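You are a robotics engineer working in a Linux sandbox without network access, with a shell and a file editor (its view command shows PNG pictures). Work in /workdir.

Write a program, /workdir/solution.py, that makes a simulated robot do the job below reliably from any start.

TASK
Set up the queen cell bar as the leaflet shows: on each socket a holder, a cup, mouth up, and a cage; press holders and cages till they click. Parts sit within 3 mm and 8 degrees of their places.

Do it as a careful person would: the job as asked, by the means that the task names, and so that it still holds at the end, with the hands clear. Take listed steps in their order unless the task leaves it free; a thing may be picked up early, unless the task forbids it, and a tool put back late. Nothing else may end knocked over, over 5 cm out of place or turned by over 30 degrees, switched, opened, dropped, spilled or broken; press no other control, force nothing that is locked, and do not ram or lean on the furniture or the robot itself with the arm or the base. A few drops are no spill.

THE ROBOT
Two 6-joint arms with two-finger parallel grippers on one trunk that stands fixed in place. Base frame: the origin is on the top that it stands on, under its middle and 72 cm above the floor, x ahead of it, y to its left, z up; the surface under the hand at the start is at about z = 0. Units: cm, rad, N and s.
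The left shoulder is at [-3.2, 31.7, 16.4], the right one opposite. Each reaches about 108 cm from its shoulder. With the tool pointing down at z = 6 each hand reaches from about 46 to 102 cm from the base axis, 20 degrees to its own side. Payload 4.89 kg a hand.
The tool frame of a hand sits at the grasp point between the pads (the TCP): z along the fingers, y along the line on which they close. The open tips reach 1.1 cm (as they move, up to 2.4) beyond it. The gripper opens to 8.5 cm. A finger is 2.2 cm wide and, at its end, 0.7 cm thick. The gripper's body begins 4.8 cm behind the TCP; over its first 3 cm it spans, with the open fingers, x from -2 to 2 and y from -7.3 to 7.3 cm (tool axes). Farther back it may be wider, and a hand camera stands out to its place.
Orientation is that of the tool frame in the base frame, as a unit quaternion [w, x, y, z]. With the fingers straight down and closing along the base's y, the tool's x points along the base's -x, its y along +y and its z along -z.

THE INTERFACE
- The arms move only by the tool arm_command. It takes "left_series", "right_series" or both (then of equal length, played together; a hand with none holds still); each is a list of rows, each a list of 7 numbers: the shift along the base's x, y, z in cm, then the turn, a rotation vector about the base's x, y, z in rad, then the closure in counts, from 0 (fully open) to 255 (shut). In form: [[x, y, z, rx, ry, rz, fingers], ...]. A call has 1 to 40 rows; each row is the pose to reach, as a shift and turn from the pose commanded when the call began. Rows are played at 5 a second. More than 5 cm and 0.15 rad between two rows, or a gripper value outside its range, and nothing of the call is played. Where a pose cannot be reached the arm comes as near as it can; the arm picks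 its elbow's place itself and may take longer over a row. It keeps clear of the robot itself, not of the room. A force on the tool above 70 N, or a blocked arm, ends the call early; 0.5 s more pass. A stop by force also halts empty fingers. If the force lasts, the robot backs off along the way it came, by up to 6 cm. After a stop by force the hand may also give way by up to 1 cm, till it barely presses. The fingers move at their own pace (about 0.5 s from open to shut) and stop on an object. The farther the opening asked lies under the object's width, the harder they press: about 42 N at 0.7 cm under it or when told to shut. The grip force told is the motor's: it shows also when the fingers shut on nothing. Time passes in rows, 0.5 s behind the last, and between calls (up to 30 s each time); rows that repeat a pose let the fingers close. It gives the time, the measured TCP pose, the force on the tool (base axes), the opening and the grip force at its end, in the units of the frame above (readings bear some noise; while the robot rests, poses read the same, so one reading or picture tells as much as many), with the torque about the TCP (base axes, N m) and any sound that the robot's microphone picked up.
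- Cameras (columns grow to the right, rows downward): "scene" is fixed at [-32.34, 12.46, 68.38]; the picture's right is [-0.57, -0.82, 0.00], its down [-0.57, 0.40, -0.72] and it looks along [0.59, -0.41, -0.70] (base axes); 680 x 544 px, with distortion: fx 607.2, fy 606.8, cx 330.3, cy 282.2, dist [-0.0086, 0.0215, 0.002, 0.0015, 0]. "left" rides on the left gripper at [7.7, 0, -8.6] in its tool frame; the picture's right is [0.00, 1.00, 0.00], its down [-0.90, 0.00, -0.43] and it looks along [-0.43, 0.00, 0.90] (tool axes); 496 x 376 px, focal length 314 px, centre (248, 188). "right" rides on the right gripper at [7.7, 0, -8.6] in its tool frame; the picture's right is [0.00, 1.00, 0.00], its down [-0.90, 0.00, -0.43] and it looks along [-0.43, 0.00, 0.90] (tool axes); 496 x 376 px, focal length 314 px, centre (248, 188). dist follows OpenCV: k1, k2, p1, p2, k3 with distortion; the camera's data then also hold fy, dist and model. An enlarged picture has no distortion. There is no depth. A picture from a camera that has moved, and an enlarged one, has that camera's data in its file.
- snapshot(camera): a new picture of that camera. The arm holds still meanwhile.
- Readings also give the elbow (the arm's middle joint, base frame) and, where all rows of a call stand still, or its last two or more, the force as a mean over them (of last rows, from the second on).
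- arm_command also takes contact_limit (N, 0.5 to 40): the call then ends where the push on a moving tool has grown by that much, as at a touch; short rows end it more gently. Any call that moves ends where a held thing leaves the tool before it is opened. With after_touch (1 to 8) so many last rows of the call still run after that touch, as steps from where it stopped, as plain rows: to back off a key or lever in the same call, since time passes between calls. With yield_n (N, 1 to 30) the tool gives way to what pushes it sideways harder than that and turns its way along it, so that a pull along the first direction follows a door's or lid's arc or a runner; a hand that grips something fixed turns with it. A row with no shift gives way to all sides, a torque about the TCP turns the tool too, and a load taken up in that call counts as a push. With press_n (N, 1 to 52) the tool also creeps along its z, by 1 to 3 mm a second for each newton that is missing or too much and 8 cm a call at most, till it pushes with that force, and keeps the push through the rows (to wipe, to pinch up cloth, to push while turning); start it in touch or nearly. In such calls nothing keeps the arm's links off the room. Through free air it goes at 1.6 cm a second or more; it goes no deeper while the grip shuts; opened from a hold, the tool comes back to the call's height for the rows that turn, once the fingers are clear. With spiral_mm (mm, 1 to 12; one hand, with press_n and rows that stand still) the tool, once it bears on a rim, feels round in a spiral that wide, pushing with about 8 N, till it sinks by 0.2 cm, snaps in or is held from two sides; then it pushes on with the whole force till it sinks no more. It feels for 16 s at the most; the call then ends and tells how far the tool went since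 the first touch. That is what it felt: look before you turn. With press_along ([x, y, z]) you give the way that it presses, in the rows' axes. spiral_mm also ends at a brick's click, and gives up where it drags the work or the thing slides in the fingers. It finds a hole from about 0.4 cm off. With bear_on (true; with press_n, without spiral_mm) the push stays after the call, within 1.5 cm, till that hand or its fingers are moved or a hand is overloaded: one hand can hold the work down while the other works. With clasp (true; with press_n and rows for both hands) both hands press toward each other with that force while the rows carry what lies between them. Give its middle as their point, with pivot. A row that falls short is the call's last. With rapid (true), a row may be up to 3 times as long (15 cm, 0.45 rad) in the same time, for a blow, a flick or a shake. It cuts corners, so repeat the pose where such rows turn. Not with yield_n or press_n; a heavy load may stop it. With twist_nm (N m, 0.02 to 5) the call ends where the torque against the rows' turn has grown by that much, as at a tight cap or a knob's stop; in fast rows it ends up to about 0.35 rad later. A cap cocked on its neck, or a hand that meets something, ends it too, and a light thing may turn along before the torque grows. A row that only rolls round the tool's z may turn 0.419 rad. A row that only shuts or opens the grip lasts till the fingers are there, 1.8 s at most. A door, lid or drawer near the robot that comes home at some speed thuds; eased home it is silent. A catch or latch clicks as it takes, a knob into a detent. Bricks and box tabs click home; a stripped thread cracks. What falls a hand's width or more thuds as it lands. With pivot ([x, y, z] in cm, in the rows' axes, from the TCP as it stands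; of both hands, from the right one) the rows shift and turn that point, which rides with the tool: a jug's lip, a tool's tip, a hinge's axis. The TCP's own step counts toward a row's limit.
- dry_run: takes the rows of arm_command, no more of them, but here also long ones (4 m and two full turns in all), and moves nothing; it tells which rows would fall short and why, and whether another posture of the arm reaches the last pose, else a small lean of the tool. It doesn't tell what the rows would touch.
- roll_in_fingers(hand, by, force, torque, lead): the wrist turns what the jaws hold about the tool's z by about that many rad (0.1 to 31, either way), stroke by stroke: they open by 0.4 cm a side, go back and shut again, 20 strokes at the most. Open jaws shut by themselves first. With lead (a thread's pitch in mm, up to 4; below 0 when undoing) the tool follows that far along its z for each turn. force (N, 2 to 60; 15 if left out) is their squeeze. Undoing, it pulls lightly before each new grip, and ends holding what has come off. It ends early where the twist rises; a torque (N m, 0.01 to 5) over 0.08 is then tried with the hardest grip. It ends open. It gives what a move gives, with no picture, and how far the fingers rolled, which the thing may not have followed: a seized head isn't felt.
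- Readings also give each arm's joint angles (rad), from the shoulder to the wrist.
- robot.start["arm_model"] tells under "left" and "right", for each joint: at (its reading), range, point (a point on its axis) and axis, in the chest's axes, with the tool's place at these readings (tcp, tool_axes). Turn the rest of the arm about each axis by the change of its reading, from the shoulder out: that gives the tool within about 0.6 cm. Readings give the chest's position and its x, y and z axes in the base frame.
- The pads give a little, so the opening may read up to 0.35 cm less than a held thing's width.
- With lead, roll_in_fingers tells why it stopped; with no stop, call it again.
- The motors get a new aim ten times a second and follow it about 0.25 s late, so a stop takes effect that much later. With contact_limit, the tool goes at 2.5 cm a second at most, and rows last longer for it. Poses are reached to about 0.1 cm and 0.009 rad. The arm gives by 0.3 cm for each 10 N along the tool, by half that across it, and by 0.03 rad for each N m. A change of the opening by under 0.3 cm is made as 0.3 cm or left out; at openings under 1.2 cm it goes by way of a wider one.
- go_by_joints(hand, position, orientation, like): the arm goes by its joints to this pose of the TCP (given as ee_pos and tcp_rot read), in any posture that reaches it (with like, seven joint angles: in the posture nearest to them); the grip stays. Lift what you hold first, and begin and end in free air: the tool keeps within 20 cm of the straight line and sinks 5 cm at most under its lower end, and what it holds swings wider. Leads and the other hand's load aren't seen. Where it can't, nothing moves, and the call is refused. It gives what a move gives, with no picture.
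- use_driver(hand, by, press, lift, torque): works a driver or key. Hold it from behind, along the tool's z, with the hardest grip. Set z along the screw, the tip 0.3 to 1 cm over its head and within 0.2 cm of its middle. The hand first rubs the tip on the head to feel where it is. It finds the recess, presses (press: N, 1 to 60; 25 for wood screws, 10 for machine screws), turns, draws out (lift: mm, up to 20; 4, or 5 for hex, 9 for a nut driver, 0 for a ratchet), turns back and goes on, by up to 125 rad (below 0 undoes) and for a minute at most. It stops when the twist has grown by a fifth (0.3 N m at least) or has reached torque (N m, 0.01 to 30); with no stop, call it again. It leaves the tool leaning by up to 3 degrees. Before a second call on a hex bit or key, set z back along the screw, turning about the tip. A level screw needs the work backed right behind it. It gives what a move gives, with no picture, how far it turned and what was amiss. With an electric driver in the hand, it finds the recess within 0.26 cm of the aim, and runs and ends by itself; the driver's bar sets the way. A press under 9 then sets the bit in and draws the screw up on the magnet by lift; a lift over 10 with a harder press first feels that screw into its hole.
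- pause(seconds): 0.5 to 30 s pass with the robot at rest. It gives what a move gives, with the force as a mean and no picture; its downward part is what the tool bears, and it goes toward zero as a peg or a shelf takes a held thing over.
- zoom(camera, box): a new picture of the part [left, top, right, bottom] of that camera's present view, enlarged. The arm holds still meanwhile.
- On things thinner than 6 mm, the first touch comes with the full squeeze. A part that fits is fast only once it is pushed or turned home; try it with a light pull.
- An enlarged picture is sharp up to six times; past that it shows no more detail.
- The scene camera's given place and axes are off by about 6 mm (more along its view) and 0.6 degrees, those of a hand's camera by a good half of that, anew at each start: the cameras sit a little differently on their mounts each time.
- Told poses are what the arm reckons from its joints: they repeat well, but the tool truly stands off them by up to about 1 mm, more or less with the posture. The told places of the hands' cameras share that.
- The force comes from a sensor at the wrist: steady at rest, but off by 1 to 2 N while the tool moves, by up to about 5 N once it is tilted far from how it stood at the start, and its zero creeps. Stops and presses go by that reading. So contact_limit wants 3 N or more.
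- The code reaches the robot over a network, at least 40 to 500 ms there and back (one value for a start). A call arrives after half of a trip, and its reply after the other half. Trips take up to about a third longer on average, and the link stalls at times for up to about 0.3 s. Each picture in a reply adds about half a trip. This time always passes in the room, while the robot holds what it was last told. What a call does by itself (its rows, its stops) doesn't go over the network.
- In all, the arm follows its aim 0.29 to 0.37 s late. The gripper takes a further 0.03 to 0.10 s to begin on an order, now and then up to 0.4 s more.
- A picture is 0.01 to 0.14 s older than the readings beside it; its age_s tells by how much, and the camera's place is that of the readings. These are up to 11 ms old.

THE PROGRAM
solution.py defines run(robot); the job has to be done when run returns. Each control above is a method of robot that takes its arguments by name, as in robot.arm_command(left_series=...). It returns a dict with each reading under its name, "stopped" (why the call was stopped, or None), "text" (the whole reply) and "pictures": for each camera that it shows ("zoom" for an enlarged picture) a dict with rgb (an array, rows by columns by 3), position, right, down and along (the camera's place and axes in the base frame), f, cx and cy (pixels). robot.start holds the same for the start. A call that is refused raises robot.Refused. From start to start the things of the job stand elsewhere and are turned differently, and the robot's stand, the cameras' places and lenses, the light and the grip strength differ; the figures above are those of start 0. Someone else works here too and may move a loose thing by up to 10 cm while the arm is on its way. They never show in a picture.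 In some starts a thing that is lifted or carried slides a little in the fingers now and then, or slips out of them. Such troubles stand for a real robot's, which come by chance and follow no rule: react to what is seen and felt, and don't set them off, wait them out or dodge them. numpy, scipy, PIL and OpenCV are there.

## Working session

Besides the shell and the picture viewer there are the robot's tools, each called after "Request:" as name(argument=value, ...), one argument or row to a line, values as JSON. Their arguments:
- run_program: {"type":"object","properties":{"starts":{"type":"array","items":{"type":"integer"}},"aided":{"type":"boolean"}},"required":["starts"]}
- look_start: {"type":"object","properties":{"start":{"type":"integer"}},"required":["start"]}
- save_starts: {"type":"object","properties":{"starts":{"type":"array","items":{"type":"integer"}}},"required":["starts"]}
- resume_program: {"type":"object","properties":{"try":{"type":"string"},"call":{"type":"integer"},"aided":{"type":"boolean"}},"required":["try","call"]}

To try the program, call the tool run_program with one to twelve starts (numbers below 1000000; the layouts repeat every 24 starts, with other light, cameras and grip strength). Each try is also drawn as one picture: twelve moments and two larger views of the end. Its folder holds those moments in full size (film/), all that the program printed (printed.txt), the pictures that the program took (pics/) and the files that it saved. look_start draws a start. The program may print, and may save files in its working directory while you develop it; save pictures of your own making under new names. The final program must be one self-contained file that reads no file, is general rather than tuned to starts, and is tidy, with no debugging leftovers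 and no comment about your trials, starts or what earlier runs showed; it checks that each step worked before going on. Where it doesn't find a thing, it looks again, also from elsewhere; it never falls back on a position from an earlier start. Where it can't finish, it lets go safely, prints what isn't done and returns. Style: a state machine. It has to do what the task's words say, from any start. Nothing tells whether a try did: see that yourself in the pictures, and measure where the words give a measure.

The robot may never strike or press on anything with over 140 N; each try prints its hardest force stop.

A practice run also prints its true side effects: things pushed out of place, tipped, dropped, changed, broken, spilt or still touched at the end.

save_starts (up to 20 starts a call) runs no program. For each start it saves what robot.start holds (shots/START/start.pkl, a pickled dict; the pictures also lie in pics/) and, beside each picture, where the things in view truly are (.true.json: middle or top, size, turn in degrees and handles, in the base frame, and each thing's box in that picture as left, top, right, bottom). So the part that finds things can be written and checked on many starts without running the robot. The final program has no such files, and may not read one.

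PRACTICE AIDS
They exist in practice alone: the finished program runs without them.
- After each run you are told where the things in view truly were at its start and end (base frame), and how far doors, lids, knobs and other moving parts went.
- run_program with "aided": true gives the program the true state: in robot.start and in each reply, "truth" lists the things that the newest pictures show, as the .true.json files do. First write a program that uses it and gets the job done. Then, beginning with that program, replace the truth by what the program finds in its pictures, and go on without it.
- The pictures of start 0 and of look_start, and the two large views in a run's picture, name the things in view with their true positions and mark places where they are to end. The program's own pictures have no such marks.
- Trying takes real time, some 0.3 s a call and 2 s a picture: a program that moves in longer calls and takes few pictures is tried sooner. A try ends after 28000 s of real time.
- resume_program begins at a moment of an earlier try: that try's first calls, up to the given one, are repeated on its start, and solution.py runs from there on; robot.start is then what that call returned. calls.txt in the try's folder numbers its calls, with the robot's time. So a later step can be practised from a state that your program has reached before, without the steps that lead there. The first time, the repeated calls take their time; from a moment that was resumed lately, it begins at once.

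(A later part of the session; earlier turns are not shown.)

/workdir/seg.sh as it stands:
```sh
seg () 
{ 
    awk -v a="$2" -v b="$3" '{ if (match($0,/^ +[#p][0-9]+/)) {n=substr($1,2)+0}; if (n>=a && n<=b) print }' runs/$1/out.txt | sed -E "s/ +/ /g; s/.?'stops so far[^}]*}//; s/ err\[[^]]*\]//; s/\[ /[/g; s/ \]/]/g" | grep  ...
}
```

Request:
run_program(
  starts=[49,60,61,62,63,64,65,66,67,68,69,70],
  aided=true,
)

```text
start 49: the program ran to its end; ended at 1008 s after 751 calls; force stops 0; side effects: none; picture: runs/021_start49/film.png
truly, at the start (base frame, cm): cell cup middle [31.5, 24.7, 0.8], turned 156.0 degrees; cell cup middle [48.5, 10.5, 0.8], turned 177.0 degrees; cell cup middle [36.5, -6.6, 0.8], turned 45.0 degrees; cell cup middle [36.6, 1.1, 0.8], turned -71.0 degrees; cup holder middle [15.0, 15.7, 1.0], turned -162.0 degrees; cup holder middle [41.6, -17.7, 1.0], turned -60.0 degrees; cell cage middle [34.1, -43.7, 1.4], turned 157.0 degrees; cup holder middle [20.4, 20.0, 1.0], turned -14.0 degrees; cell cage middle [18.1, -30.6, 1.4], turned -20.0 degrees; cup holder middle [46.8, -3.6, 1.0], turned -174.0 degrees; cell cage middle [16.5, -5.0, 1.4], turned 113.0 degrees; small straw skep middle [65.5, -60.0, 8.2], turned -90.0 degrees; cell bar leaflet middle [64.2, -17.5, 13.3], turned -93.0 degrees; queen cell bar middle [28.5, -10.0, 4.2], turned -90.0 degrees
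truly, at the end (base frame, cm): cell cage middle [10.5, -5.6, 5.0], turned -150.0 degrees; cell cage middle [13.5, -10.8, 5.0], turned -140.0 degrees; cell cage middle [7.4, -0.4, 5.0], turned -150.0 degrees; cell cage middle [16.5, -16.0, 5.0], turned 5.0 degrees; queen cell bar middle [12.0, -8.2, 3.0], turned -60.0 degrees

start 60: the program ran to its end; ended at 617 s after 397 calls; force stops 0; side effects: none; picture: runs/021_start60/film.png
truly, at the start (base frame, cm): cell cup middle [24.4, -38.8, 0.8], turned 123.0 degrees; cell cup middle [13.6, -25.7, 0.8], turned 91.0 degrees; cell cup middle [8.1, -15.4, 0.8], turned 64.0 degrees; cup holder middle [31.9, -11.8, 1.0], turned 177.0 degrees; cell cage middle [39.8, -56.7, 1.4], turned 3.0 degrees; cup holder middle [24.7, -31.2, 1.0], turned -67.0 degrees; cell cage middle [44.8, -24.1, 1.4], turned -48.0 degrees; cup holder middle [2.5, -19.2, 1.0], turned 67.0 degrees; cell cage middle [40.2, -25.9, 1.4], turned -65.0 degrees; cup holder middle [-7.6, -8.4, 1.0], turned -79.0 degrees; cell cage middle [29.6, -35.8, 1.4], turned -80.0 degrees; cell bar leaflet middle [46.2, 2.3, 13.3], turned -62.0 degrees
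truly, at the end (base frame, cm): cell cup middle [29.3, -24.4, 5.8], turned 168.0 degrees; cell cup middle [20.8, -15.9, 5.9], turned 101.0 degrees; cell cup middle [33.5, -28.7, 5.8], turned 91.0 degrees; cell cup middle [25.0, -20.2, 5.8], turned 34.0 degrees; cup holder middle [20.8, -15.9, 4.8], turned 177.0 degrees; cell cage middle [20.8, -15.9, 6.2], turned 60.0 degrees; cup holder middle [25.0, -20.2, 4.7], turned -22.0 degrees; cell cage middle [25.0, -20.2, 6.2], turned 46.0 degrees; cup holder middle [33.5, -28.6, 4.7], turned 63.0 degrees; cell cage middle [33.5, -28.6, 6.2], turned 31.0 degrees; cup holder middle [29.3, -24.4, 4.7], turned -109.0 degrees; cell cage middle [29.3, -24.4, 6.2], turned 45.0 degrees

start 61: the program ran to its end; ended at 637 s after 415 calls; force stops 0; side effects: none; picture: runs/021_start61/film.png
truly, at the start (base frame, cm): cell cup middle [22.4, -28.1, 0.8], turned -165.0 degrees; cell cup middle [30.2, -16.6, 0.8], turned -54.0 degrees; cell cup middle [9.8, -20.2, 0.8], turned 175.0 degrees; cup holder middle [17.9, -31.0, 1.0], turned -139.0 degrees; cell cage middle [66.4, -23.9, 1.4], turned 118.0 degrees; cup holder middle [16.5, -4.2, 1.0], turned 91.0 degrees; cell cage middle [48.8, -25.0, 1.4], turned 170.0 degrees; cup holder middle [27.3, -11.8, 1.0], turned 49.0 degrees; cell cage middle [37.0, -16.1, 1.4], turned -39.0 degrees; cup holder middle [32.9, -10.0, 1.0], turned 16.0 degrees; cell cage middle [61.4, -34.3, 1.4], turned -4.0 degrees; cell bar leaflet middle [40.5, 5.7, 13.3], turned -46.0 degrees; small straw skep middle [88.7, -31.5, 8.2], turned -45.0 degrees
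truly, at the end (base frame, cm): cell cup middle [33.6, -28.6, 5.8], turned 63.0 degrees; cell cup middle [29.3, -24.4, 5.8], turned -54.0 degrees; cup holder middle [29.3, -24.4, 4.7], turned 31.0 degrees; cell cage middle [29.3, -24.4, 6.2], turned 45.0 degrees; cup holder middle [33.6, -28.7, 4.7], turned -14.0 degrees; cell cage middle [33.6, -28.7, 6.2], turned 27.0 degrees

start 62: the program ran to its end; ended at 612 s after 388 calls; force stops 0; side effects: none; picture: runs/021_start62/film.png
truly, at the start (base frame, cm): cell cup middle [46.4, -29.9, 0.8], turned 100.0 degrees; cell cup middle [31.2, -4.9, 0.8], turned 84.0 degrees; cell cup middle [15.5, -36.5, 0.8], turned -137.0 degrees; cell cup middle [39.7, -19.9, 0.8], turned -54.0 degrees; cup holder middle [7.2, -3.8, 1.0], turned 151.0 degrees; cell cage middle [31.4, -13.0, 1.4], turned 144.0 degrees; cup holder middle [21.6, -26.4, 1.0], turned 157.0 degrees; cell cage middle [48.7, -35.0, 1.4], turned 68.0 degrees; cup holder middle [20.9, -4.5, 1.0], turned -53.0 degrees; cell cage middle [18.1, -33.5, 1.4], turned 131.0 degrees; cup holder middle [33.4, 0.2, 1.0], turned -80.0 degrees; cell cage middle [53.5, -45.9, 1.4], turned 15.0 degrees; cell bar leaflet middle [54.1, 1.6, 13.3], turned -43.0 degrees; queen cell bar middle [27.2, -22.3, 4.2], turned -45.0 degrees
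truly, at the end (base frame, cm): cell cup middle [29.3, -24.4, 5.8], turned 10.0 degrees; cell cup middle [33.6, -28.6, 5.8], turned -137.0 degrees; cup holder middle [33.6, -28.6, 4.7], turned -149.0 degrees; cell cage middle [33.5, -28.6, 6.2], turned 45.0 degrees; cell cage middle [29.3, -24.4, 6.2], turned 45.0 degrees; cell cage middle [20.8, -15.9, 6.2], turned 44.0 degrees; cup holder middle [29.3, -24.4, 4.7], turned -141.0 degrees; cell cage middle [25.1, -20.2, 6.2], turned 61.0 degrees

start 63: the program ran to its end; ended at 558 s after 387 calls; force stops 0; side effects: none; picture: runs/021_start63/film.png
truly, at the start (base frame, cm): cell cup middle [44.3, -4.0, 0.8], turned 38.0 degrees; cell cup middle [47.8, 12.2, 0.8], turned -144.0 degrees; cell cup middle [18.7, 6.1, 0.8], turned 28.0 degrees; cell cup middle [23.5, 20.2, 0.8], turned -27.0 degrees; cup holder middle [35.6, 24.5, 1.0], turned -120.0 degrees; cell cage middle [14.1, -13.9, 1.4], turned -36.0 degrees; cup holder middle [38.1, 15.5, 1.0], turned -141.0 degrees; cell cage middle [33.1, -33.8, 1.4], turned 88.0 degrees; cup holder middle [26.1, 15.3, 1.0], turned 122.0 degrees; cell cage middle [39.5, -12.9, 1.4], turned 110.0 degrees; cup holder middle [36.0, -6.1, 1.0], turned -29.0 degrees; cell cage middle [26.2, -29.8, 1.4], turned 15.0 degrees; cell bar leaflet middle [63.3, 6.2, 13.3], turned -85.0 degrees; queen cell bar middle [28.5, -5.0, 4.2], turned -90.0 degrees; small straw skep middle [65.5, -55.0, 8.2], turned -90.0 degrees
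truly, at the end (base frame, cm): cell cup middle [28.5, -7.9, 5.8], turned 8.0 degrees; cell cup middle [28.4, -14.0, 5.9], turned -101.0 degrees; cup holder middle [28.5, -8.0, 4.7], turned 165.0 degrees; cell cage middle [28.5, -8.0, 6.2], turned 0.0 degrees; cell cage middle [28.5, -2.0, 6.2], turned -179.0 degrees; cup holder middle [28.5, -14.0, 4.8], turned 31.0 degrees; cell cage middle [28.5, -14.0, 6.2], turned -1.0 degrees; cell cage middle [28.5, 4.0, 6.2], turned -180.0 degrees

start 64: the program ran to its end; ended at 749 s after 484 calls; force stops 1, the hardest at 70 N; side effects: none; picture: runs/021_start64/film.png
truly, at the start (base frame, cm): cell cup middle [39.1, 5.8, 0.8], turned 18.0 degrees; cell cup middle [32.4, -13.0, 0.8], turned -107.0 degrees; cell cup middle [11.1, 9.2, 0.8], turned -154.0 degrees; cell cup middle [16.1, 21.5, 0.8], turned 125.0 degrees; cup holder middle [29.1, 20.0, 1.0], turned -111.0 degrees; cell cage middle [16.5, -20.1, 1.4], turned -117.0 degrees; cup holder middle [14.6, 4.1, 1.0], turned -112.0 degrees; cell cage middle [42.5, -41.0, 1.4], turned -137.0 degrees; cup holder middle [14.9, -9.4, 1.0], turned 55.0 degrees; cell cage middle [36.2, -20.0, 1.4], turned -60.0 degrees; cup holder middle [34.9, -7.2, 1.0], turned -45.0 degrees; cell cage middle [43.3, -31.3, 1.4], turned -85.0 degrees; cell bar leaflet middle [61.9, -13.4, 13.3], turned -90.0 degrees; small straw skep middle [60.5, -65.0, 8.2], turned -90.0 degrees
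truly, at the end (base frame, cm): cell cup middle [23.5, -18.0, 5.8], turned -170.0 degrees; cell cup middle [23.5, -24.1, 5.8], turned 141.0 degrees; cup holder middle [23.5, -24.1, 4.7], turned 40.0 degrees; cell cage middle [23.5, -24.0, 6.2], turned -27.0 degrees; cup holder middle [23.5, -18.0, 4.7], turned -82.0 degrees; cell cage middle [23.5, -18.0, 6.2], turned 11.0 degrees; cell cage middle [23.5, -6.0, 6.2], turned -1.0 degrees; cell cage middle [23.5, -12.0, 6.2], turned -40.0 degrees

start 65: the program ran to its end; ended at 592 s after 379 calls; force stops 0; side effects: none; picture: runs/021_start65/film.png
truly, at the start (base frame, cm): cell cup middle [16.8, -36.7, 0.8], turned 68.0 degrees; cell cup middle [30.2, -15.2, 0.8], turned 47.0 degrees; cell cup middle [20.3, -5.1, 0.8], turned 21.0 degrees; cup holder middle [8.4, -5.0, 1.0], turned -73.0 degrees; cell cage middle [46.8, -28.4, 1.4], turned -50.0 degrees; cup holder middle [14.7, -1.1, 1.0], turned -157.0 degrees; cell cage middle [23.2, -41.4, 1.4], turned 136.0 degrees; cup holder middle [30.0, -8.4, 1.0], turned -157.0 degrees; cell cage middle [42.0, -22.0, 1.4], turned 61.0 degrees; cup holder middle [34.2, -17.3, 1.0], turned -20.0 degrees; cell cage middle [36.6, -45.1, 1.4], turned -129.0 degrees; cell bar leaflet middle [51.7, 1.8, 13.3], turned -50.0 degrees; queen cell bar middle [27.2, -22.3, 4.2], turned -45.0 degrees
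truly, at the end (base frame, cm): cell cup middle [33.5, -28.6, 5.8], turned 86.0 degrees; cell cup middle [29.3, -24.4, 5.8], turned 38.0 degrees; cup holder middle [33.5, -28.6, 4.7], turned -125.0 degrees; cell cage middle [29.3, -24.4, 6.2], turned 45.0 degrees; cup holder middle [29.3, -24.4, 4.7], turned -157.0 degrees; cell cage middle [25.0, -20.1, 6.2], turned 56.0 degrees; cell cage middle [33.5, -28.6, 6.2], turned 45.0 degrees; cell cage middle [20.8, -15.9, 6.2], turned 59.0 degrees

start 66: the program ran to its end; ended at 579 s after 368 calls; force stops 0; side effects: none; picture: runs/021_start66/film.png
truly, at the start (base frame, cm): cell cup middle [29.3, -18.7, 0.8], turned -6.0 degrees; cell cup middle [30.8, -0.6, 0.8], turned -152.0 degrees; cell cup middle [9.6, -13.0, 0.8], turned 151.0 degrees; cell cup middle [39.3, -9.2, 0.8], turned -83.0 degrees; cup holder middle [32.8, -5.0, 1.0], turned 38.0 degrees; cell cage middle [40.7, -15.7, 1.4], turned 106.0 degrees; cup holder middle [18.8, 13.8, 1.0], turned 19.0 degrees; cell cage middle [19.7, -37.1, 1.4], turned 146.0 degrees; cup holder middle [24.7, 14.3, 1.0], turned 167.0 degrees; cell cage middle [9.0, -26.3, 1.4], turned 28.0 degrees; cup holder middle [33.9, -15.2, 1.0], turned -166.0 degrees; cell cage middle [38.0, -24.3, 1.4], turned 70.0 degrees; cell bar leaflet middle [56.7, -24.8, 13.3], turned -96.0 degrees; small straw skep middle [60.5, -65.0, 8.2], turned -90.0 degrees; queen cell bar middle [23.5, -15.0, 4.2], turned -90.0 degrees
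truly, at the end (base frame, cm): cell cup middle [23.6, -24.1, 6.0], turned -6.0 degrees; cell cup middle [23.5, -18.0, 5.8], turned -172.0 degrees; cup holder middle [23.5, -24.0, 4.7], turned 4.0 degrees; cell cage middle [23.5, -18.0, 6.2], turned 12.0 degrees; cell cage middle [23.5, -24.0, 6.2], turned 180.0 degrees; cup holder middle [23.5, -18.0, 4.7], turned -166.0 degrees; cell cage middle [23.5, -12.0, 6.2], turned -150.0 degrees

start 67: the program ran to its end; ended at 629 s after 363 calls; force stops 0; side effects: none; picture: runs/021_start67/film.png
truly, at the start (base frame, cm): cell cup middle [44.1, 27.5, 0.8], turned -95.0 degrees; cell cup middle [12.9, 9.7, 0.8], turned 66.0 degrees; cell cup middle [41.3, 24.4, 0.8], turned -105.0 degrees; cup holder middle [27.3, 45.0, 1.0], turned 176.0 degrees; cell cage middle [32.9, -14.6, 1.4], turned -92.0 degrees; cup holder middle [40.8, 41.2, 1.0], turned -148.0 degrees; cell cage middle [42.3, -9.9, 1.4], turned 105.0 degrees; cup holder middle [18.3, 45.2, 1.0], turned -68.0 degrees; cell cage middle [40.0, -32.8, 1.4], turned -24.0 degrees; cup holder middle [18.0, 17.2, 1.0], turned 42.0 degrees; cell cage middle [12.2, -1.1, 1.4], turned -92.0 degrees; cell bar leaflet middle [65.1, 13.9, 13.3], turned -85.0 degrees; queen cell bar middle [28.5, 10.0, 4.2], turned -90.0 degrees
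truly, at the end (base frame, cm): cell cup middle [28.5, 7.0, 5.8], turned -125.0 degrees; cell cup middle [28.5, 1.0, 5.9], turned 51.0 degrees; cup holder middle [28.5, 7.0, 4.7], turned 176.0 degrees; cell cage middle [28.5, 13.0, 6.2], turned -180.0 degrees; cell cage middle [28.5, 19.0, 6.2], turned 0.0 degrees; cup holder middle [28.5, 1.0, 4.8], turned 97.0 degrees; cell cage middle [28.5, 1.0, 6.2], turned 167.0 degrees; cell cage middle [28.5, 7.0, 6.2], turned -180.0 degrees

start 68: the program ran to its end; ended at 528 s after 363 calls; force stops 0; side effects: none; picture: runs/021_start68/film.png
truly, at the start (base frame, cm): cell cup middle [37.3, 0.5, 0.8], turned -169.0 degrees; cell cup middle [16.9, 14.0, 0.8], turned 37.0 degrees; cell cup middle [38.3, 25.0, 0.8], turned 70.0 degrees; cell cup middle [22.9, 21.1, 0.8], turned 107.0 degrees; cell cage middle [22.7, -15.4, 1.4], turned 98.0 degrees; cup holder middle [32.8, 23.5, 1.0], turned 99.0 degrees; cell cage middle [14.0, -14.8, 1.4], turned 18.0 degrees; cup holder middle [17.3, -3.5, 1.0], turned 21.0 degrees; cell cage middle [42.1, -19.2, 1.4], turned -44.0 degrees; cup holder middle [17.8, 10.4, 1.0], turned 166.0 degrees; cell cage middle [36.1, -32.5, 1.4], turned 62.0 degrees; cell bar leaflet middle [65.0, -2.3, 13.3], turned -93.0 degrees; queen cell bar middle [28.5, -5.0, 4.2], turned -90.0 degrees
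truly, at the end (base frame, cm): cell cup middle [28.4, -8.0, 5.8], turned 26.0 degrees; cell cup middle [28.5, -14.0, 5.8], turned 47.0 degrees; cup holder middle [28.5, -14.0, 4.7], turned -120.0 degrees; cell cage middle [28.5, -14.0, 6.2], turned 13.0 degrees; cell cage middle [28.5, -2.0, 6.2], turned -180.0 degrees; cell cage middle [28.5, -8.0, 6.2], turned 0.0 degrees; cup holder middle [28.5, -8.0, 4.7], turned -134.0 degrees; cell cage middle [28.5, 4.0, 6.2], turned -180.0 degrees

start 69: the program ran to its end; ended at 700 s after 396 calls; force stops 0; side effects: none; picture: runs/021_start69/film.png
truly, at the start (base frame, cm): cell cup middle [38.2, -21.5, 0.8], turned -61.0 degrees; cell cup middle [12.9, -18.8, 0.8], turned -77.0 degrees; cell cup middle [20.9, -0.9, 0.8], turned 2.0 degrees; cell cup middle [12.0, -28.7, 0.8], turned 163.0 degrees; cell cage middle [62.6, -32.1, 1.4], turned -175.0 degrees; cup holder middle [6.9, -6.6, 1.0], turned 75.0 degrees; cell cage middle [20.1, -29.9, 1.4], turned 153.0 degrees; cup holder middle [25.5, -10.1, 1.0], turned 101.0 degrees; cell cage middle [35.1, -42.1, 1.4], turned -123.0 degrees; cup holder middle [30.7, -5.0, 1.0], turned -160.0 degrees; cell cage middle [48.2, -22.7, 1.4], turned -90.0 degrees; cell bar leaflet middle [40.6, 7.9, 13.3], turned -41.0 degrees; small straw skep middle [88.7, -31.5, 8.2], turned -45.0 degrees; queen cell bar middle [27.2, -22.3, 4.2], turned -45.0 degrees
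truly, at the end (base frame, cm): cell cup middle [25.1, -20.1, 5.8], turned -61.0 degrees; cell cup middle [33.6, -28.5, 6.0], turned -25.0 degrees; cell cup middle [29.3, -24.3, 5.8], turned 163.0 degrees; cup holder middle [33.5, -28.6, 4.7], turned -105.0 degrees; cell cage middle [20.8, -15.9, 6.2], turned -150.0 degrees; cup holder middle [29.3, -24.4, 4.7], turned -164.0 degrees; cell cage middle [29.3, -24.4, 6.2], turned 6.0 degrees; cup holder middle [20.8, -15.9, 4.7], turned 86.0 degrees; cell cage middle [33.5, -28.6, 6.2], turned 56.0 degrees; cup holder middle [25.1, -20.1, 4.7], turned -174.0 degrees; cell cage middle [25.1, -20.1, 6.2], turned 39.0 degrees

start 70: the program ran to its end; ended at 601 s after 394 calls; force stops 0; side effects: none; picture: runs/021_start70/film.png
truly, at the start (base frame, cm): cell cup middle [36.4, -13.5, 0.8], turned 115.0 degrees; cell cup middle [25.7, -3.4, 0.8], turned -52.0 degrees; cell cup middle [10.3, -27.3, 0.8], turned 169.0 degrees; cup holder middle [18.3, -39.1, 1.0], turned 37.0 degrees; cell cage middle [54.4, -34.0, 1.4], turned -28.0 degrees; cup holder middle [14.0, -28.5, 1.0], turned -136.0 degrees; cell cage middle [55.0, -44.0, 1.4], turned -117.0 degrees; cup holder middle [24.6, -29.0, 1.0], turned -75.0 degrees; cell cage middle [29.5, -41.1, 1.4], turned -129.0 degrees; cup holder middle [31.2, -13.1, 1.0], turned 134.0 degrees; cell cage middle [17.1, -32.9, 1.4], turned -112.0 degrees; cell bar leaflet middle [44.0, -1.6, 13.3], turned -41.0 degrees; queen cell bar middle [27.2, -22.3, 4.2], turned -45.0 degrees
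truly, at the end (base frame, cm): cell cup middle [20.8, -15.9, 5.8], turned -7.0 degrees; cell cup middle [25.0, -20.2, 5.8], turned 101.0 degrees; cell cup middle [33.5, -28.6, 5.8], turned -52.0 degrees; cell cup middle [29.3, -24.4, 5.8], turned 110.0 degrees; cup holder middle [33.5, -28.6, 4.7], turned -98.0 degrees; cell cage middle [20.8, -15.9, 6.2], turned 59.0 degrees; cup holder middle [25.0, -20.2, 4.7], turned -106.0 degrees; cell cage middle [33.5, -28.6, 6.2], turned 45.0 degrees; cup holder middle [20.8, -15.9, 4.7], turned -76.0 degrees; cell cage middle [25.0, -20.2, 6.2], turned 59.0 degrees; cup holder middle [29.3, -24.4, 4.7], turned 118.0 degrees; cell cage middle [29.3, -24.4, 6.2], turned -154.0 degrees
```

```bash
cd /workdir && export OMP_NUM_THREADS=1 && python3 sm.py 021 | cut -c1-420; grep -n "^[A-Z]" runs/021_start49/out.txt | grep -v CHOOSE | awk 'NR>75' | cut -c1-150 | head -60
```

```text
021_start49 S31 H H H HRS c c c cRS??? G G G~ G G~ G? [G#386r(28,-19)paDL?S<PHANTOM 412 cage [ 13.><PHANTOM 414 cage [ 16.>9?] [G#419r(13,-10)S] [G#429r(17,-16)S<PHANTOM 439 cage [ 13.><PHANTOM 441 cage [ 16.><PHANTOM 443 cup [10.04>9??S] [G#448r(17,-16)S<PHANTOM 457 cage [ 13.>10?] [G#465r(14,-11)<PHANTOM 469 cup [ 15.6>S<PHANTOM 477 cage [10.4><PHANTOM 478 cage [ 13.><PHANTOM 482 cup [ 16.6>9?] [G#484r(10,-5)S] [G#
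021_start60 S29 H H [H#109l(2,-19)pa$!rvS6?] H HRS c c c cRS???? G G G G~ GRSF ++++ real 724 cpu 65 t609 #396
021_start61 S19 H H H HRS c c c cRS??? G G G~ [G#320r(58,-25)pairvhv] [G#355r(61,-34)pD$!S12?] [G#377r(68,-33)pairvhvRSF] ++++ real 758 cpu 64 t629 #414
021_start62 S29 H H H HRS c c c cRS???? G G G G~ GRSF ++++ real 747 cpu 71 t604 #387
021_start63 S37 H [H#79l(38,16)pS7] H H HRS c c c cRS??? G G G GRSF ++++ real 677 cpu 77 t545 #384
021_start64 S23 [H#34l(29,20)paDL?] H H H HRS c [c#220l(32,-13)pS7] c c cRS??? G [G#320r(43,-31)pa$!S10?] [G#345r(33,-25)pa$!S10?] G G~ G G~ [G#439r(12,-15)pairvhvRSF] ++++ real 865 cpu 95 t736 #481
021_start65 S26 H H H [H#145l(8,-5)S8] HRS c c c cRS???? G G G G~ GRSF ++++ real 717 cpu 70 t584 #378
021_start66 S23 H H H HRS c c c cRS?????? G G G G~? GRSF ++++ real 675 cpu 60 t566 #365
021_start67 S26 H H H HRS c c c cRS???? G G G G~ GRSF ++++ real 689 cpu 55 t620 #362
021_start68 S31 H H H HRS c c c cRS???? G G G G~ GRSF ++++ real 625 cpu 56 t516 #360
021_start69 S30 H H H HRS c c c cRS??? G G G G~ GRSF ++++ real 783 cpu 63 t691 #395
021_start70 S27 H H H HRS c c c cRS??? G G G~ G G~ GRSF ++++ real 704 cpu 68 t594 #393
457:ALIGN t=427 #305 [3, 2, 2, 2] loose 2 
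464:INSERT t=442 #310 [3, 2, 2, 2] loose 2 
469:RELEASE t=451 #314 [3, 2, 2, 2] loose 2 
472:VERIFY t=454 #316 [3, 2, 2, 2] loose 2 
477:APPROACH t=454 #317 [3, 3, 2, 2] loose 2 right cage[ 34.19 -43.73   1.35] [-0.92  0.39  0.  ] tilt 0 cost 1.3 sock None fails 0
481:PICK t=462 #320 [3, 3, 2, 2] loose 2 
485:PUT_DOWN t=470 #323 [3, 3, 2, 2] loose 1 
487:LET_GO t=474 #324 [3, 3, 2, 2] loose 1 
492:APPROACH t=481 #327 [3, 3, 2, 2] loose 2 right cage[ 36.36 -40.12   1.35] [ 0.86  0.5  -0.  ] tilt 45 cost 1.2 sock 2 fails 0.5
499:PICK t=489 #333 [3, 3, 2, 2] loose 2 
505:ALIGN t=497 #337 [3, 3, 2, 2] loose 1 
511:INSERT t=503 #341 [3, 3, 2, 2] loose 1 
522:RELEASE t=519 #351 [3, 3, 2, 2] loose 1 
525:VERIFY t=522 #353 [3, 3, 2, 2] loose 1 
530:APPROACH t=522 #354 [3, 3, 3, 2] loose 1 right cage[16.56 -5.02  1.35] [-0.4   0.92  0.  ] tilt 0 cost 1.8 sock None fails 0
534:PICK t=528 #357 [3, 3, 3, 2] loose 1 
538:PUT_DOWN t=535 #360 [3, 3, 3, 2] loose 0 
540:LET_GO t=537 #361 [3, 3, 3, 2] loose 0 
545:APPROACH t=544 #364 [3, 3, 3, 2] loose 1 right cage[16.45 -3.98  1.35] [0. 1. 0.] tilt 45 cost 1.7 sock 3 fails 0.5
550:PICK t=552 #368 [3, 3, 3, 2] loose 1 
556:ALIGN t=559 #372 [3, 3, 3, 2] loose 0 
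562:INSERT t=566 #376 [3, 3, 3, 2] loose 0 
568:RELEASE t=576 #381 [3, 3, 3, 2] loose 0 
571:VERIFY t=580 #383 [3, 3, 3, 2] loose 0 
576:INSPECT t=580 #384 [3, 3, 3, 2] loose 1 
581:APPROACH t=584 #386 [3, 3, 3, 2] loose 1 right cage[ 28.39 -18.89   6.2 ] [ 0.02 -0.01  1.  ] tilt 0 cost 2.6 sock 3 fails 1.5
588:PICK t=587 #392 [3, 3, 3, 2] loose 1 
594:ALIGN t=596 #396 [3, 3, 3, 2] loose 0 
601:PUT_DOWN t=602 #402 [3, 3, 3, 2] loose 0 
603:LET_GO t=604 #403 [3, 3, 3, 2] loose 0 
608:INSPECT t=610 #406 [3, 3, 3, 2] loose 1 
612:SEARCH t=613 #408 [3, 3, 3, 2] loose 0 
616:PHANTOM 412 cage [ 13.36 -10.48   3.3 ] ([13.5, -10.8, 5.0], 0)
619:PHANTOM 414 cage [ 16.42 -15.83   3.3 ] ([16.5, -16.0, 5.0], 0)
636:INSPECT t=616 #417 [3, 3, 3, 2] loose 2 
641:APPROACH t=627 #419 [3, 3, 3, 2] loose 2 right cage[ 13.36 -10.48   3.3 ] [0. 0. 1.] tilt 0 cost 0.6 sock 3 fails 0
651:SEARCH t=633 #429 [3, 3, 3, 2] loose 1 
653:APPROACH t=633 #429 [3, 3, 3, 2] loose 1 right cage[ 16.51 -15.88   3.3 ] [0. 0. 1.] tilt 0 cost 0.5 sock 3 fails 4.0
659:SEARCH t=644 #435 [3, 3, 3, 2] loose 0 
663:PHANTOM 439 cage [ 13.39 -10.46   3.3 ] ([13.5, -10.8, 5.0], 0)
666:PHANTOM 441 cage [ 16.46 -15.81   3.3 ] ([16.5, -16.0, 5.0], 0)
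669:PHANTOM 443 cup [10.04 -6.47  0.6 ] ([10.5, -5.6, 4.6], 0)
684:INSPECT t=651 #444 [3, 3, 3, 2] loose 3 
689:INSPECT t=662 #446 [3, 3, 3, 2] loose 3 
693:SEARCH t=664 #448 [3, 3, 3, 2] loose 2 
695:APPROACH t=664 #448 [3, 3, 3, 2] loose 2 right cage[ 16.54 -15.91   3.3 ] [0. 0. 1.] tilt 0 cost 0.8 sock 3 fails 5.0
700:SEARCH t=670 #453 [3, 3, 3, 2] loose 1 
704:PHANTOM 457 cage [ 13.3  -10.49   3.3 ] ([13.5, -10.8, 5.0], 0)
724:INSPECT t=678 #463 [3, 3, 3, 2] loose 2 
729:APPROACH t=687 #465 [3, 3, 3, 2] loose 2 right cage[ 13.53 -10.77   3.3 ] [0. 0. 1.] tilt 0 cost 0.6 sock 3 fails 2.0
733:PHANTOM 469 cup [ 15.63 -15.5    0.6 ] ([16.5, -15.9, 4.6], 0)
738:SEARCH t=692 #473 [3, 3, 3, 2] loose 2 
742:PHANTOM 477 cage [10.43 -5.18  3.3 ] ([10.5, -5.6, 5.0], 0)
744:PHANTOM 478 cage [ 13.46 -10.54   3.3 ] ([13.5, -10.8, 5.0], 0)
749:PHANTOM 482 cup [ 16.66 -14.46   0.8 ] ([16.5, -15.9, 4.6], 0)
763:INSPECT t=702 #482 [3, 3, 3, 2] loose 4 
768:APPROACH t=712 #484 [3, 3, 3, 2] loose 4 right cage[10.43 -5.18  3.3 ] [0. 0. 1.] tilt 0 cost 0.7 sock 3 fails 0
773:SEARCH t=716 #489 [3, 3, 3, 2] loose 3 
775:APPROACH t=716 #489 [3, 3, 3, 2] loose 3 right cage[ 13.53 -10.77   3.3 ] [0. 0. 1.] tilt 0 cost 0.9 sock 3 fails 3.0
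779:PHANTOM 493 cage [7.62 0.23 3.3 ] ([7.4, -0.4, 5.0], 0)
```

```bash
cd /workdir && export OMP_NUM_THREADS=1 && . ./seg.sh; seg 021_start49 365 403 190; python3 view.py 3 496 021_start49 368 376 384 386 392 400
```

```text
 #365 r n22 at[16.54 -2.32 8.11] F[0.7 -0.3 -0.9] w4.23/0 
 #366 r n5 at[16.5 -1.86 7.61] F[1.4 -0.5 -1.2] w4.23/0 
 p368 fit_resting cage [16.28 -3.96 1.35] [-0. 1. 0.] found 0.97 d[-0.17 0.01 0.] 0.1deg
 p368 with_ends_told [-0. 1. 0.] True
PICK t=552 #368 [3, 3, 3, 2] loose 1 
 #369 r n10 at[16.27 -1.76 2.7] F[1.1 0.1 -1.1] w4.23/0 
 #370 r n1 at[16.27 -1.76 2.72] F[1.1 0. -0.6] w2.64/40 low[16.27 -7.27 1.4] 
 p371 fit_held cage [16.28 -4. 1.34] [-0. 1. -0.] found 0.78 d[-0. -0.01 -0.02] 0.0deg
 TRUE ref cage d[0.02 -0. -0.05] tilt 90 yaw 179.0
 #372 r n4 at[16.25 -1.77 7.67] F[0.9 -0.2 -1.4] w2.64/40 low[16.27 -7.27 6.3] 
ALIGN t=559 #372 [3, 3, 3, 2] loose 0 
 #373 r n22 at[29.75 -19.37 13.13] F[-1.9 -0.7 0.7] w2.64/41 low[28.46 -19.06 7.62] 
 p374 bar True [28.47 -9.94] -90.00
 #375 r n1 at[29.8 -19.31 13.12] F[-1.5 -0.9 0.7] w2.64/41 low[28.5 -19. 7.62] 
 p376 fit_held cage [28.42 -18.93 10.85] [-0. 0.01 1.] found 0.72 d[-0.06 0.01 -0.01] 0.0deg
 TRUE held cage d[0.01 -0.06 0.03] tilt 0 yaw -26.0
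INSERT t=566 #376 [3, 3, 3, 2] loose 0 
 #377 r n24 at[29.81 -19.3 8.53] F[-1.9 -0.7 2.8] w2.64/40 low[28.51 -18.99 3.03] 
 #378 r n1 at[29.85 -19.31 8.51] F[-2.4 -1.1 11.7] w2.64/41 low[28.52 -18.98 3.01] 
 #379 r n1 at[29.87 -19.37 8.5] F[-2.2 -1.1 23.] w2.64/41 low[28.53 -19.01 3.01] 
 #380 r n1 at[29.89 -19.34 8.4] F[-4. -4.7 31.1] w2.64/41 low[28.54 -18.98 2.91] {'heard': 'snap'}
 #381 r n1 at[29.76 -19.29 8.66] F[-1. -0.4 -1.1] w2.64/41 low[28.48 -18.97 3.15] 
RELEASE t=576 #381 [3, 3, 3, 2] loose 0 
 #382 r n1 at[29.77 -19.3 8.66] F[-1.3 -0.6 0.4] w3.71/0 
 #383 r n5 at[29.78 -19.29 14.67] F[-1.7 -0.9 0.1] w3.71/0 
VERIFY t=580 #383 [3, 3, 3, 2] loose 0 
 p384 fit_seated cage [28.47 -18.92 6.12] [0.02 -0.01 1.] found 1.00 d[-0.01 0.02 -0.08] 1.4deg
 p384 with_ends_told [-0.02 0.01 -1.] True
 TRUE seated3 cage d[0.03 -0.06 0.] tilt 0 yaw -26.0
INSPECT t=580 #384 [3, 3, 3, 2] loose 1 
 #385 r n11 at[24.09 -17.76 20.72] F[1.4 0.3 -0.3] w8.47/0 
 p386 fit_resting cage [28.39 -18.89 6.2] [-0.02 0.01 -1.] found 1.00 d[-0.08 0.03 0.] 0.0deg
 p386 with_ends_told [0.02 -0.01 1.] True
APPROACH t=584 #386 [3, 3, 3, 2] loose 1 right cage[28.39 -18.89 6.2] [0.02 -0.01 1.] tilt 0 cost 2.6 sock 3 fails 1.5
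 #387 r n6 at[28.32 -18.9 14.22] F[-0.6 -0.1 0.5] w4.15/0 
 p389 find_part holder none at [15.87 -24.33 1.4]
 p390 find_part holder none at [8.15 -29.79 1.4]
 p391 find_part holder none at [11.8 -25.72 1.4]
 p392 fit_resting cage [28.5 -18.95 6.2] [0.02 -0.01 1.] found 0.79 d[0.11 -0.06 0.] 0.0deg
 p392 with_ends_told [0.02 -0.01 1.] True
PICK t=587 #392 [3, 3, 3, 2] loose 1 
 #393 r n11 at[28.5 -19. 9.19] F[0.4 -0.4 0.9] w4.15/0 
 #394 r n1 at[28.51 -18.99 9.21] F[0.2 -0.4 1.] w2.67/41 low[28.41 -18.96 2.92] 
 p395 fit_held cage [28.56 -18.98 6.2] [0.02 -0.01 1.] found 0.66 d[0.07 -0.03 0.01] 0.0deg
 TRUE ref cage d[0. -0.04 0.01] tilt 0 yaw -26.0
 #396 r n4 at[28.51 -19.01 14.15] F[0.6 0. -1.2] w2.67/41 low[28.38 -18.98 7.86] 
ALIGN t=596 #396 [3, 3, 3, 2] loose 0 
 #397 r n6 at[28.45 -18.95 13.89] F[1. -0.3 -0.9] w2.67/41 low[28.54 -18.9 7.6] 
 p398 bar False [28.47 -9.94] -90.00
 #399 r n4 at[25.89 -18.91 15.19] F[0.6 0.1 -1.] w2.67/41 low[25.9 -18.95 8.9] 
 p400 bar False [28.47 -9.94] -90.00
 #401 r n4 at[23.44 -18.95 16.43] F[0.7 0.2 -0.8] w2.67/41 low[23.48 -18.94 10.14] 
 p402 bar False [28.47 -9.94] -90.00
PUT_DOWN t=602 #402 [3, 3, 3, 2] loose 0 
 #403 r n6 at[16.52 -16.01 11.43] F[1.4 0.1 -0.4] w2.67/41 low[16.46 -16. 5.14] 
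LET_GO t=604 #403 [3, 3, 3, 2] loose 0 
```

View /workdir/v/a.png

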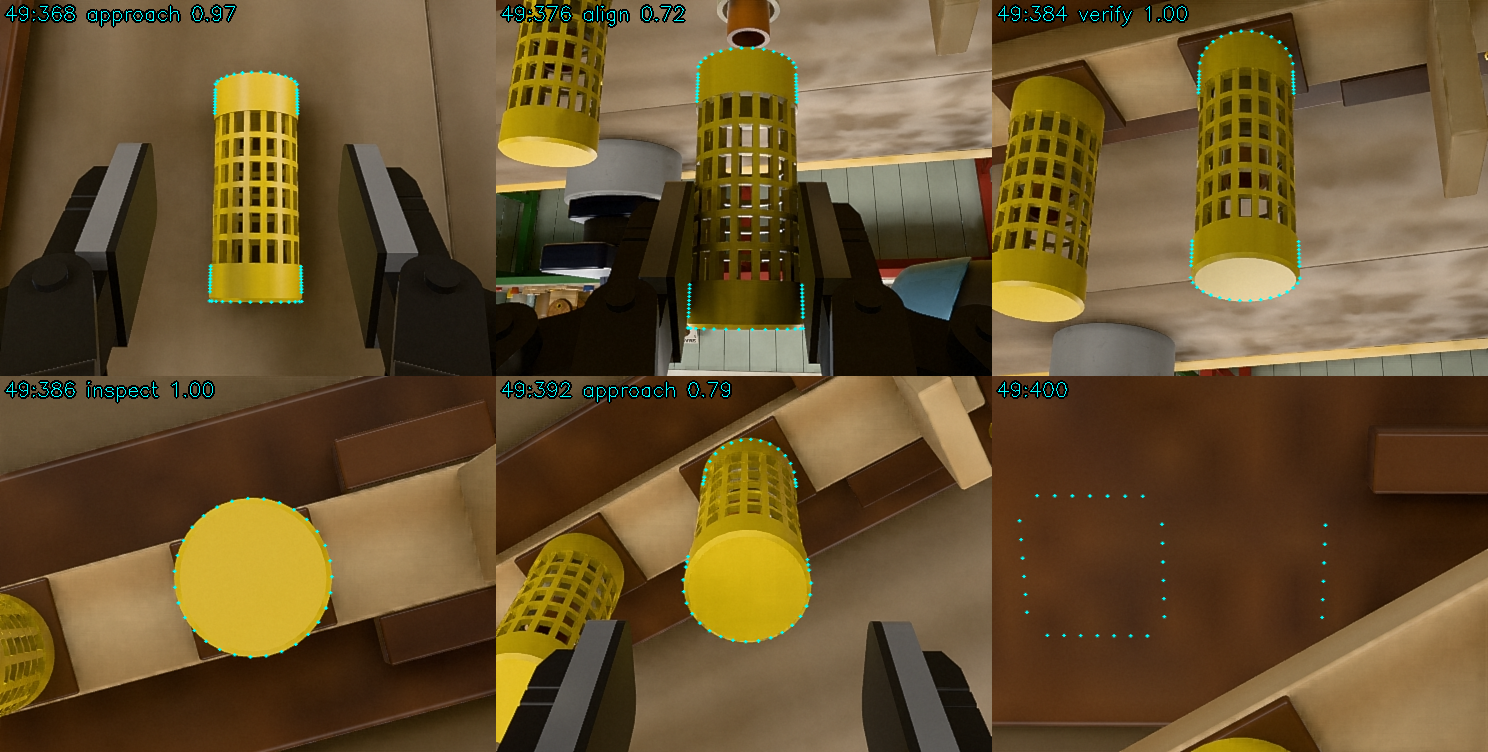

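```bash
cd /workdir && export OMP_NUM_THREADS=1 && . ./seg.sh; for r in runs/02[01]*; do echo $r $(grep "TRUE seated. cup" $r/out.txt | head -4 | sed -E 's/ +TRUE seated(.) cup d/\1/; s/ yaw.*//; s/ +/ /g'); done; grep -n "TRUE seated3 cup" runs/021_start66/out.txt | head -1
```

```text
runs/020_start48 0[-0.03 0.01 0. ] tilt 0 1[-0.06 -0.06 0. ] tilt 0 2[ 0.01 -0.02 0. ] tilt 0 3[-0.06 -0.08 0. ] tilt 0
runs/020_start49
runs/020_start50 0[-0. 0.09 0. ] tilt 0 1[0.08 0.06 0. ] tilt 0 2[ 0.06 -0.02 0. ] tilt 0 3[0.08 0.06 0. ] tilt 0
runs/020_start51 0[-0.03 -0.1 0. ] tilt 0 1[-0.07 -0. 0. ] tilt 0 2[-0.1 -0.04 0.1 ] tilt 0 3[ 0.02 -0.03 0. ] tilt 0
runs/020_start52 0[-0.01 -0.01 0. ] tilt 0 1[-0.05 -0.03 0.1 ] tilt 0 2[-0.08 -0. 0. ] tilt 1 3[-0.04 0.07 0. ] tilt 0
runs/020_start53 0[ 0.04 -0.03 0. ] tilt 0 1[ 0.12 -0.05 0. ] tilt 1 2[ 0.13 -0.05 0. ] tilt 0 3[ 0.02 -0.02 0. ] tilt 1
runs/020_start54 0[-0.09 0.04 -0. ] tilt 0 1[ 0.02 -0.09 -0. ] tilt 2 2[ 0.03 -0.04 -0. ] tilt 0 3[ 0.02 -0.06 -0. ] tilt 0
runs/020_start55 0[0.11 0.01 0. ] tilt 1 1[-0.01 -0.07 0. ] tilt 0 2[0.09 0.03 0.1 ] tilt 0 3[ 0.08 -0.07 0. ] tilt 1
runs/020_start56 0[0.07 0.03 0. ] tilt 1 1[0.03 0.09 0.1 ] tilt 1 2[-0.05 0.04 0. ] tilt 1 3[0.01 0.07 0. ] tilt 0
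runs/020_start57 0[0.02 0.09 0. ] tilt 0 1[-0.04 0.12 0. ] tilt 0 2[-0.03 0.06 0. ] tilt 0 3[0.02 0.09 0. ] tilt 0
runs/020_start58 0[ 0.09 -0.08 0.1 ] tilt 1 1[-0.02 -0.05 -0. ] tilt 0 2[ 0.01 -0.07 -0. ] tilt 0 3[ 0.09 0.02 -0. ] tilt 0
runs/020_start59 0[-0.02 0.05 0. ] tilt 0 1[-0. 0.01 0. ] tilt 0 2[0.06 0.04 0. ] tilt 0 3[0.04 0.02 0. ] tilt 0
runs/021_start49 0[-0.03 0.02 0. ] tilt 0 1[-0.03 -0. 0. ] tilt 0 2[ 0.07 -0.02 0. ] tilt 0 3[-0.02 -0.02 0. ] tilt 0
runs/021_start60 0[ 0.01 -0.01 0.1 ] tilt 0 1[0.02 0.01 0. ] tilt 0 2[-0.03 0.05 0. ] tilt 0 3[-0.05 -0.02 0. ] tilt 1
runs/021_start61 0[0.02 0.1 0. ] tilt 0 1[-0.03 0.02 0. ] tilt 0 2[ 0.03 -0.06 0. ] tilt 0 3[-0.01 0.02 0. ] tilt 0
runs/021_start62 0[-0.03 -0.02 0. ] tilt 0 1[-0.07 -0.08 0.1 ] tilt 0 2[ 0.01 -0.12 0. ] tilt 1 3[ 0.02 -0.1 0. ] tilt 1
runs/021_start63 0[-0.01 -0.05 -0. ] tilt 1 1[-0.03 -0.07 -0. ] tilt 1 2[-0.02 -0.07 -0. ] tilt 0 3[-0.01 0.04 0.1 ] tilt 0
runs/021_start64 0[ 0.02 -0.01 -0. ] tilt 0 1[0.01 0.02 0. ] tilt 0 2[-0.02 0.04 0. ] tilt 0 3[-0. 0.05 0. ] tilt 0
runs/021_start65 0[-0.06 -0.02 0. ] tilt 1 1[0.04 0.04 0. ] tilt 0 2[-0.04 -0.03 0. ] tilt 1 3[ 0.06 -0.07 0. ] tilt 0
runs/021_start66 0[-0.02 -0.03 0. ] tilt 0 1[-0.12 0. 0. ] tilt 0 2[-0.04 -0.01 0. ] tilt 1 3[-0.03 0.01 0. ] tilt 1
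runs/021_start67 0[ 0.11 -0.02 0. ] tilt 1 1[ 0.09 -0.01 0. ] tilt 1 2[ 0.1 -0.02 0. ] tilt 1 3[0.07 0.01 0.1 ] tilt 0
runs/021_start68 0[0.06 0.01 0.1 ] tilt 0 1[0.09 0. 0. ] tilt 0 2[ 0.12 -0.02 0. ] tilt 0 3[-0. 0.01 0. ] tilt 0
runs/021_start69 0[0.05 0.01 0. ] tilt 0 1[ 0.01 -0.06 0. ] tilt 0 2[ 0.09 -0.04 0. ] tilt 1 3[ 0.07 -0.08 0. ] tilt 0
runs/021_start70 0[-0.02 0.02 0. ] tilt 0 1[ 0. -0.05 0. ] tilt 1 2[0.08 0.02 0. ] tilt 1 3[ 0.02 -0.04 0. ] tilt 0
352:  TRUE seated3 cup d[-0.03  0.01  0.  ] tilt 1 yaw -7.0
```

```bash
cd /workdir && export OMP_NUM_THREADS=1 && . ./seg.sh; seg 021_start66 335 366 150; ls runs/021_start66/film runs/021_start66/pics | tail -12; seg 021_start69 376 390 150
```

```text
 #335 r n9 at[31.82 -42.82 7.67] F[-2. -1.1 1.1] w4.24/0 
 p337 find_part holder none at [44.99 -43.25 1.4]
 p338 fit_resting cage [31.8 -44.93 1.35] [0.01 1. 0.] found 0.95 d[-0.01 0.02 0.] 0.1deg
 p338 with_ends_told [0.01 1. 0.] True
PICK t=524 #338 [3, 3, 2, 3] loose 1 
 #339 r n11 at[31.81 -42.7 2.63] F[-1.6 -0.7 1.5] w4.24/0 
 #340 r n1 at[31.81 -42.71 2.64] F[-2.4 -1. 1.8] w2.64/42 low[31.73 -48.23 1.32] 
 p341 fit_held cage [31.83 -44.91 1.38] [0.01 1. 0.01] found 0.66 d[0.03 0.02 0.01] 0.0deg
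 TRUE ref cage d[0. 0.03 -0.07] tilt 90 yaw -1.0
 #342 r n4 at[31.8 -42.77 7.61] F[-2.4 -0.4 0.7] w2.64/42 low[31.78 -48.3 6.34] 
ALIGN t=533 #342 [3, 3, 2, 3] loose 0 
 #343 r n34 at[24.88 -17.93 13.1] F[0.9 1.4 1.3] w2.64/42 low[23.58 -17.92 7.58] 
 p344 bar True [23.58 -14.97] -90.07
 #345 r n1 at[24.88 -17.93 13.12] F[1. 1.4 1.6] w2.64/42 low[23.58 -17.92 7.6] 
 p346 fit_held cage [23.52 -17.9 10.89] [0. -0. 1.] found 0.69 d[-0.14 -0. -0.03] 0.0deg
 TRUE held cage d[-0.04 0.03 0.] tilt 1 yaw 12.0
INSERT t=542 #346 [3, 3, 2, 3] loose 0 
 #347 r n1 at[24.79 -17.93 13.14] F[0.9 1. 1.3] w2.64/42 low[23.49 -17.92 7.62] 
 #348 r n1 at[24.93 -18.04 13.13] F[0.3 1.3 1.] w2.64/42 low[23.63 -18.03 7.61] 
 #349 r n1 at[24.79 -17.94 13.12] F[1.4 1.2 1.4] w2.64/42 low[23.49 -17.93 7.6] 
 #350 r n1 at[24.9 -18.03 13.17] F[0.9 1.1 0.8] w2.64/42 low[23.6 -18.02 7.65] 
 #351 r n24 at[24.86 -18.01 9.03] F[0.5 1. 1.1] w2.64/42 low[23.56 -18. 3.51] {'stopped': 'touch'}
 #352 r n1 at[24.87 -18. 8.96] F[-0.5 1.2 9.3] w2.64/42 low[23.52 -18. 3.45] 
 #353 r n1 at[24.87 -17.99 8.54] F[0.1 1.3 6.1] w2.64/42 low[23.56 -17.99 3.02] 
 #354 r n1 at[24.9 -17.99 8.52] F[-1.4 1. 16.9] w2.64/42 low[23.55 -17.99 3.01] 
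 #355 r n1 at[24.92 -17.99 8.49] F[-0.6 0.9 27.9] w2.64/41 low[23.55 -17.98 2.98] 
 #356 r n1 at[24.89 -17.96 8.42] F[-2.2 1.5 32.9] w2.64/42 low[23.53 -17.97 2.91] {'heard': 'snap'}
 #357 r n1 at[24.72 -17.99 8.79] F[1.1 1.3 -0.8] w2.64/42 low[23.46 -18.01 3.26] 
RELEASE t=560 #357 [3, 3, 2, 3] loose 0 
 #358 r n1 at[24.75 -18.1 8.8] F[0.5 1.3 0.4] w3.72/0 
 #359 r n5 at[24.77 -18.05 14.79] F[1.2 1.2 0.2] w3.72/0 
VERIFY t=563 #359 [3, 3, 2, 3] loose 0 
 p360 fit_seated cage [23.57 -18.01 6.22] [0.04 0. 1.] found 0.81 d[-0.01 -0.03 0.02] 2.0deg
 p360 with_ends_told [0.04 0. 1.] True
 TRUE seated2 cage d[-0.08 -0.03 0.] tilt 0 yaw 12.0
REVIEW t=563 #360 [3, 3, 3, 3] loose 0 
 #361 r n6 at[31.02 -15.11 21.12] F[0.1 0.8 -0.5] w8.52/0 
 p362 fit_seated cage [23.59 -6.13 6.37] [0.03 -0.01 1.] found 0.98 d[-0.01 -0.16 0.17] 1.9deg
 p362 with_ends_told [0.03 -0.01 1.] True
 TRUE seated0 cage d[-0.09 -0.03 0.] tilt 0 yaw 0.0
 p363 fit_seated cage [23.58 -12.08 6.34] [0.03 -0. 1.] found 0.98 d[-0.01 -0.1 0.14] 1.7deg
 p363 with_ends_told [0.03 -0. 1.] True
 TRUE seated1 cage d[-0.09 -0.03 0.] tilt 0 yaw -150.0
 p364 fit_seated cage [23.58 -18.02 6.32] [0.03 0. 1.] found 1.00 d[-0. -0.05 0.12] 1.7deg
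 p364 with_ends_told [0.03 0. 1.] True
 TRUE seated2 cage d[-0.08 -0.03 0.] tilt 0 yaw 12.0
 p365 fit_seated cage [23.57 -23.98 6.31] [0.03 0.01 1.] found 0.95 d[-0. -0.01 0.11] 1.9deg
 p365 with_ends_told [0.03 0.01 1.] True
 TRUE seated3 cage d[-0.07 -0.03 0.] tilt 0 yaw 180.0
SEARCH t=566 #365 [3, 3, 3, 3] loose 0 
FINISH t=566 #365 [3, 3, 3, 3] loose 0 
 #366 r n21 at[37.73 -65.41 41.6] F[0.7 0.4 -0.2] w8.52/0 
391_zoom.json
391_zoom.png
406_zoom.json
406_zoom.png
408_zoom.json
408_zoom.png
409_zoom.json
409_zoom.png
410_zoom.json
410_zoom.png
411_zoom.json
411_zoom.png
 #376 r n4 at[34.44 -49.29 7.73] F[-1.8 0.7 -1.1] w2.64/30 low[37.2 -44.59 6.49] 
ALIGN t=660 #376 [3, 3, 3, 2] loose 0 
 #377 r n20 at[34.41 -27.73 13.05] F[2. 0.8 -0.2] w2.64/29 low[33.53 -28.61 7.6] 
 p378 bar True [27.18 -22.18] -44.99
 #379 r n1 at[34.4 -27.74 13.05] F[2.1 0.6 -0.1] w2.64/29 low[33.51 -28.62 7.6] 
 p380 fit_held cage [33.45 -28.6 10.92] [0. -0. 1.] found 0.73 d[-0.05 -0.06 -0.01] 0.0deg
 TRUE held cage d[-0. -0.01 0.01] tilt 0 yaw 56.0
INSERT t=668 #380 [3, 3, 3, 2] loose 0 
 #381 r n1 at[34.45 -27.65 13.04] F[2. 0.9 -0.7] w2.64/29 low[33.56 -28.53 7.59] 
 #382 r n24 at[34.48 -27.66 8.45] F[1.9 0. 0.7] w2.64/30 low[33.6 -28.53 3.] {'stopped': 'touch'}
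 #383 r n1 at[34.52 -27.64 8.42] F[0.4 0.3 9.9] w2.64/29 low[33.63 -28.53 2.97] 
 #384 r n1 at[34.56 -27.65 8.4] F[0.6 0.2 20.7] w2.64/30 low[33.65 -28.57 2.96] 
 #385 r n1 at[34.56 -27.64 8.38] F[1.5 0.7 27.4] w2.64/30 low[33.64 -28.57 2.94] 
 #386 r n1 at[34.48 -27.65 8.3] F[2.3 0.6 31.7] w2.64/30 low[33.58 -28.57 2.86] {'heard': 'snap'}
 #387 r n1 at[34.36 -27.75 8.47] F[4.4 0.7 -2.5] w2.64/30 low[33.53 -28.63 3.01] 
RELEASE t=684 #387 [3, 3, 3, 2] loose 0 
 #388 r n1 at[34.25 -27.68 8.53] F[2.1 1.4 -0.1] w3.76/0 
 #389 r n5 at[34.3 -27.77 14.49] F[1.8 0.4 -0.5] w3.76/0 
VERIFY t=688 #389 [3, 3, 3, 2] loose 0 
 p390 fit_seated cage [33.55 -28.55 6.2] [0. 0. 1.] found 0.82 d[0.01 -0.01 0.] 0.3deg
 p390 with_ends_told [0. 0. 1.] True
 TRUE seated3 cage d[-0.04 -0.06 0.] tilt 0 yaw 56.0
REVIEW t=688 #390 [3, 3, 3, 3] loose 0 
```

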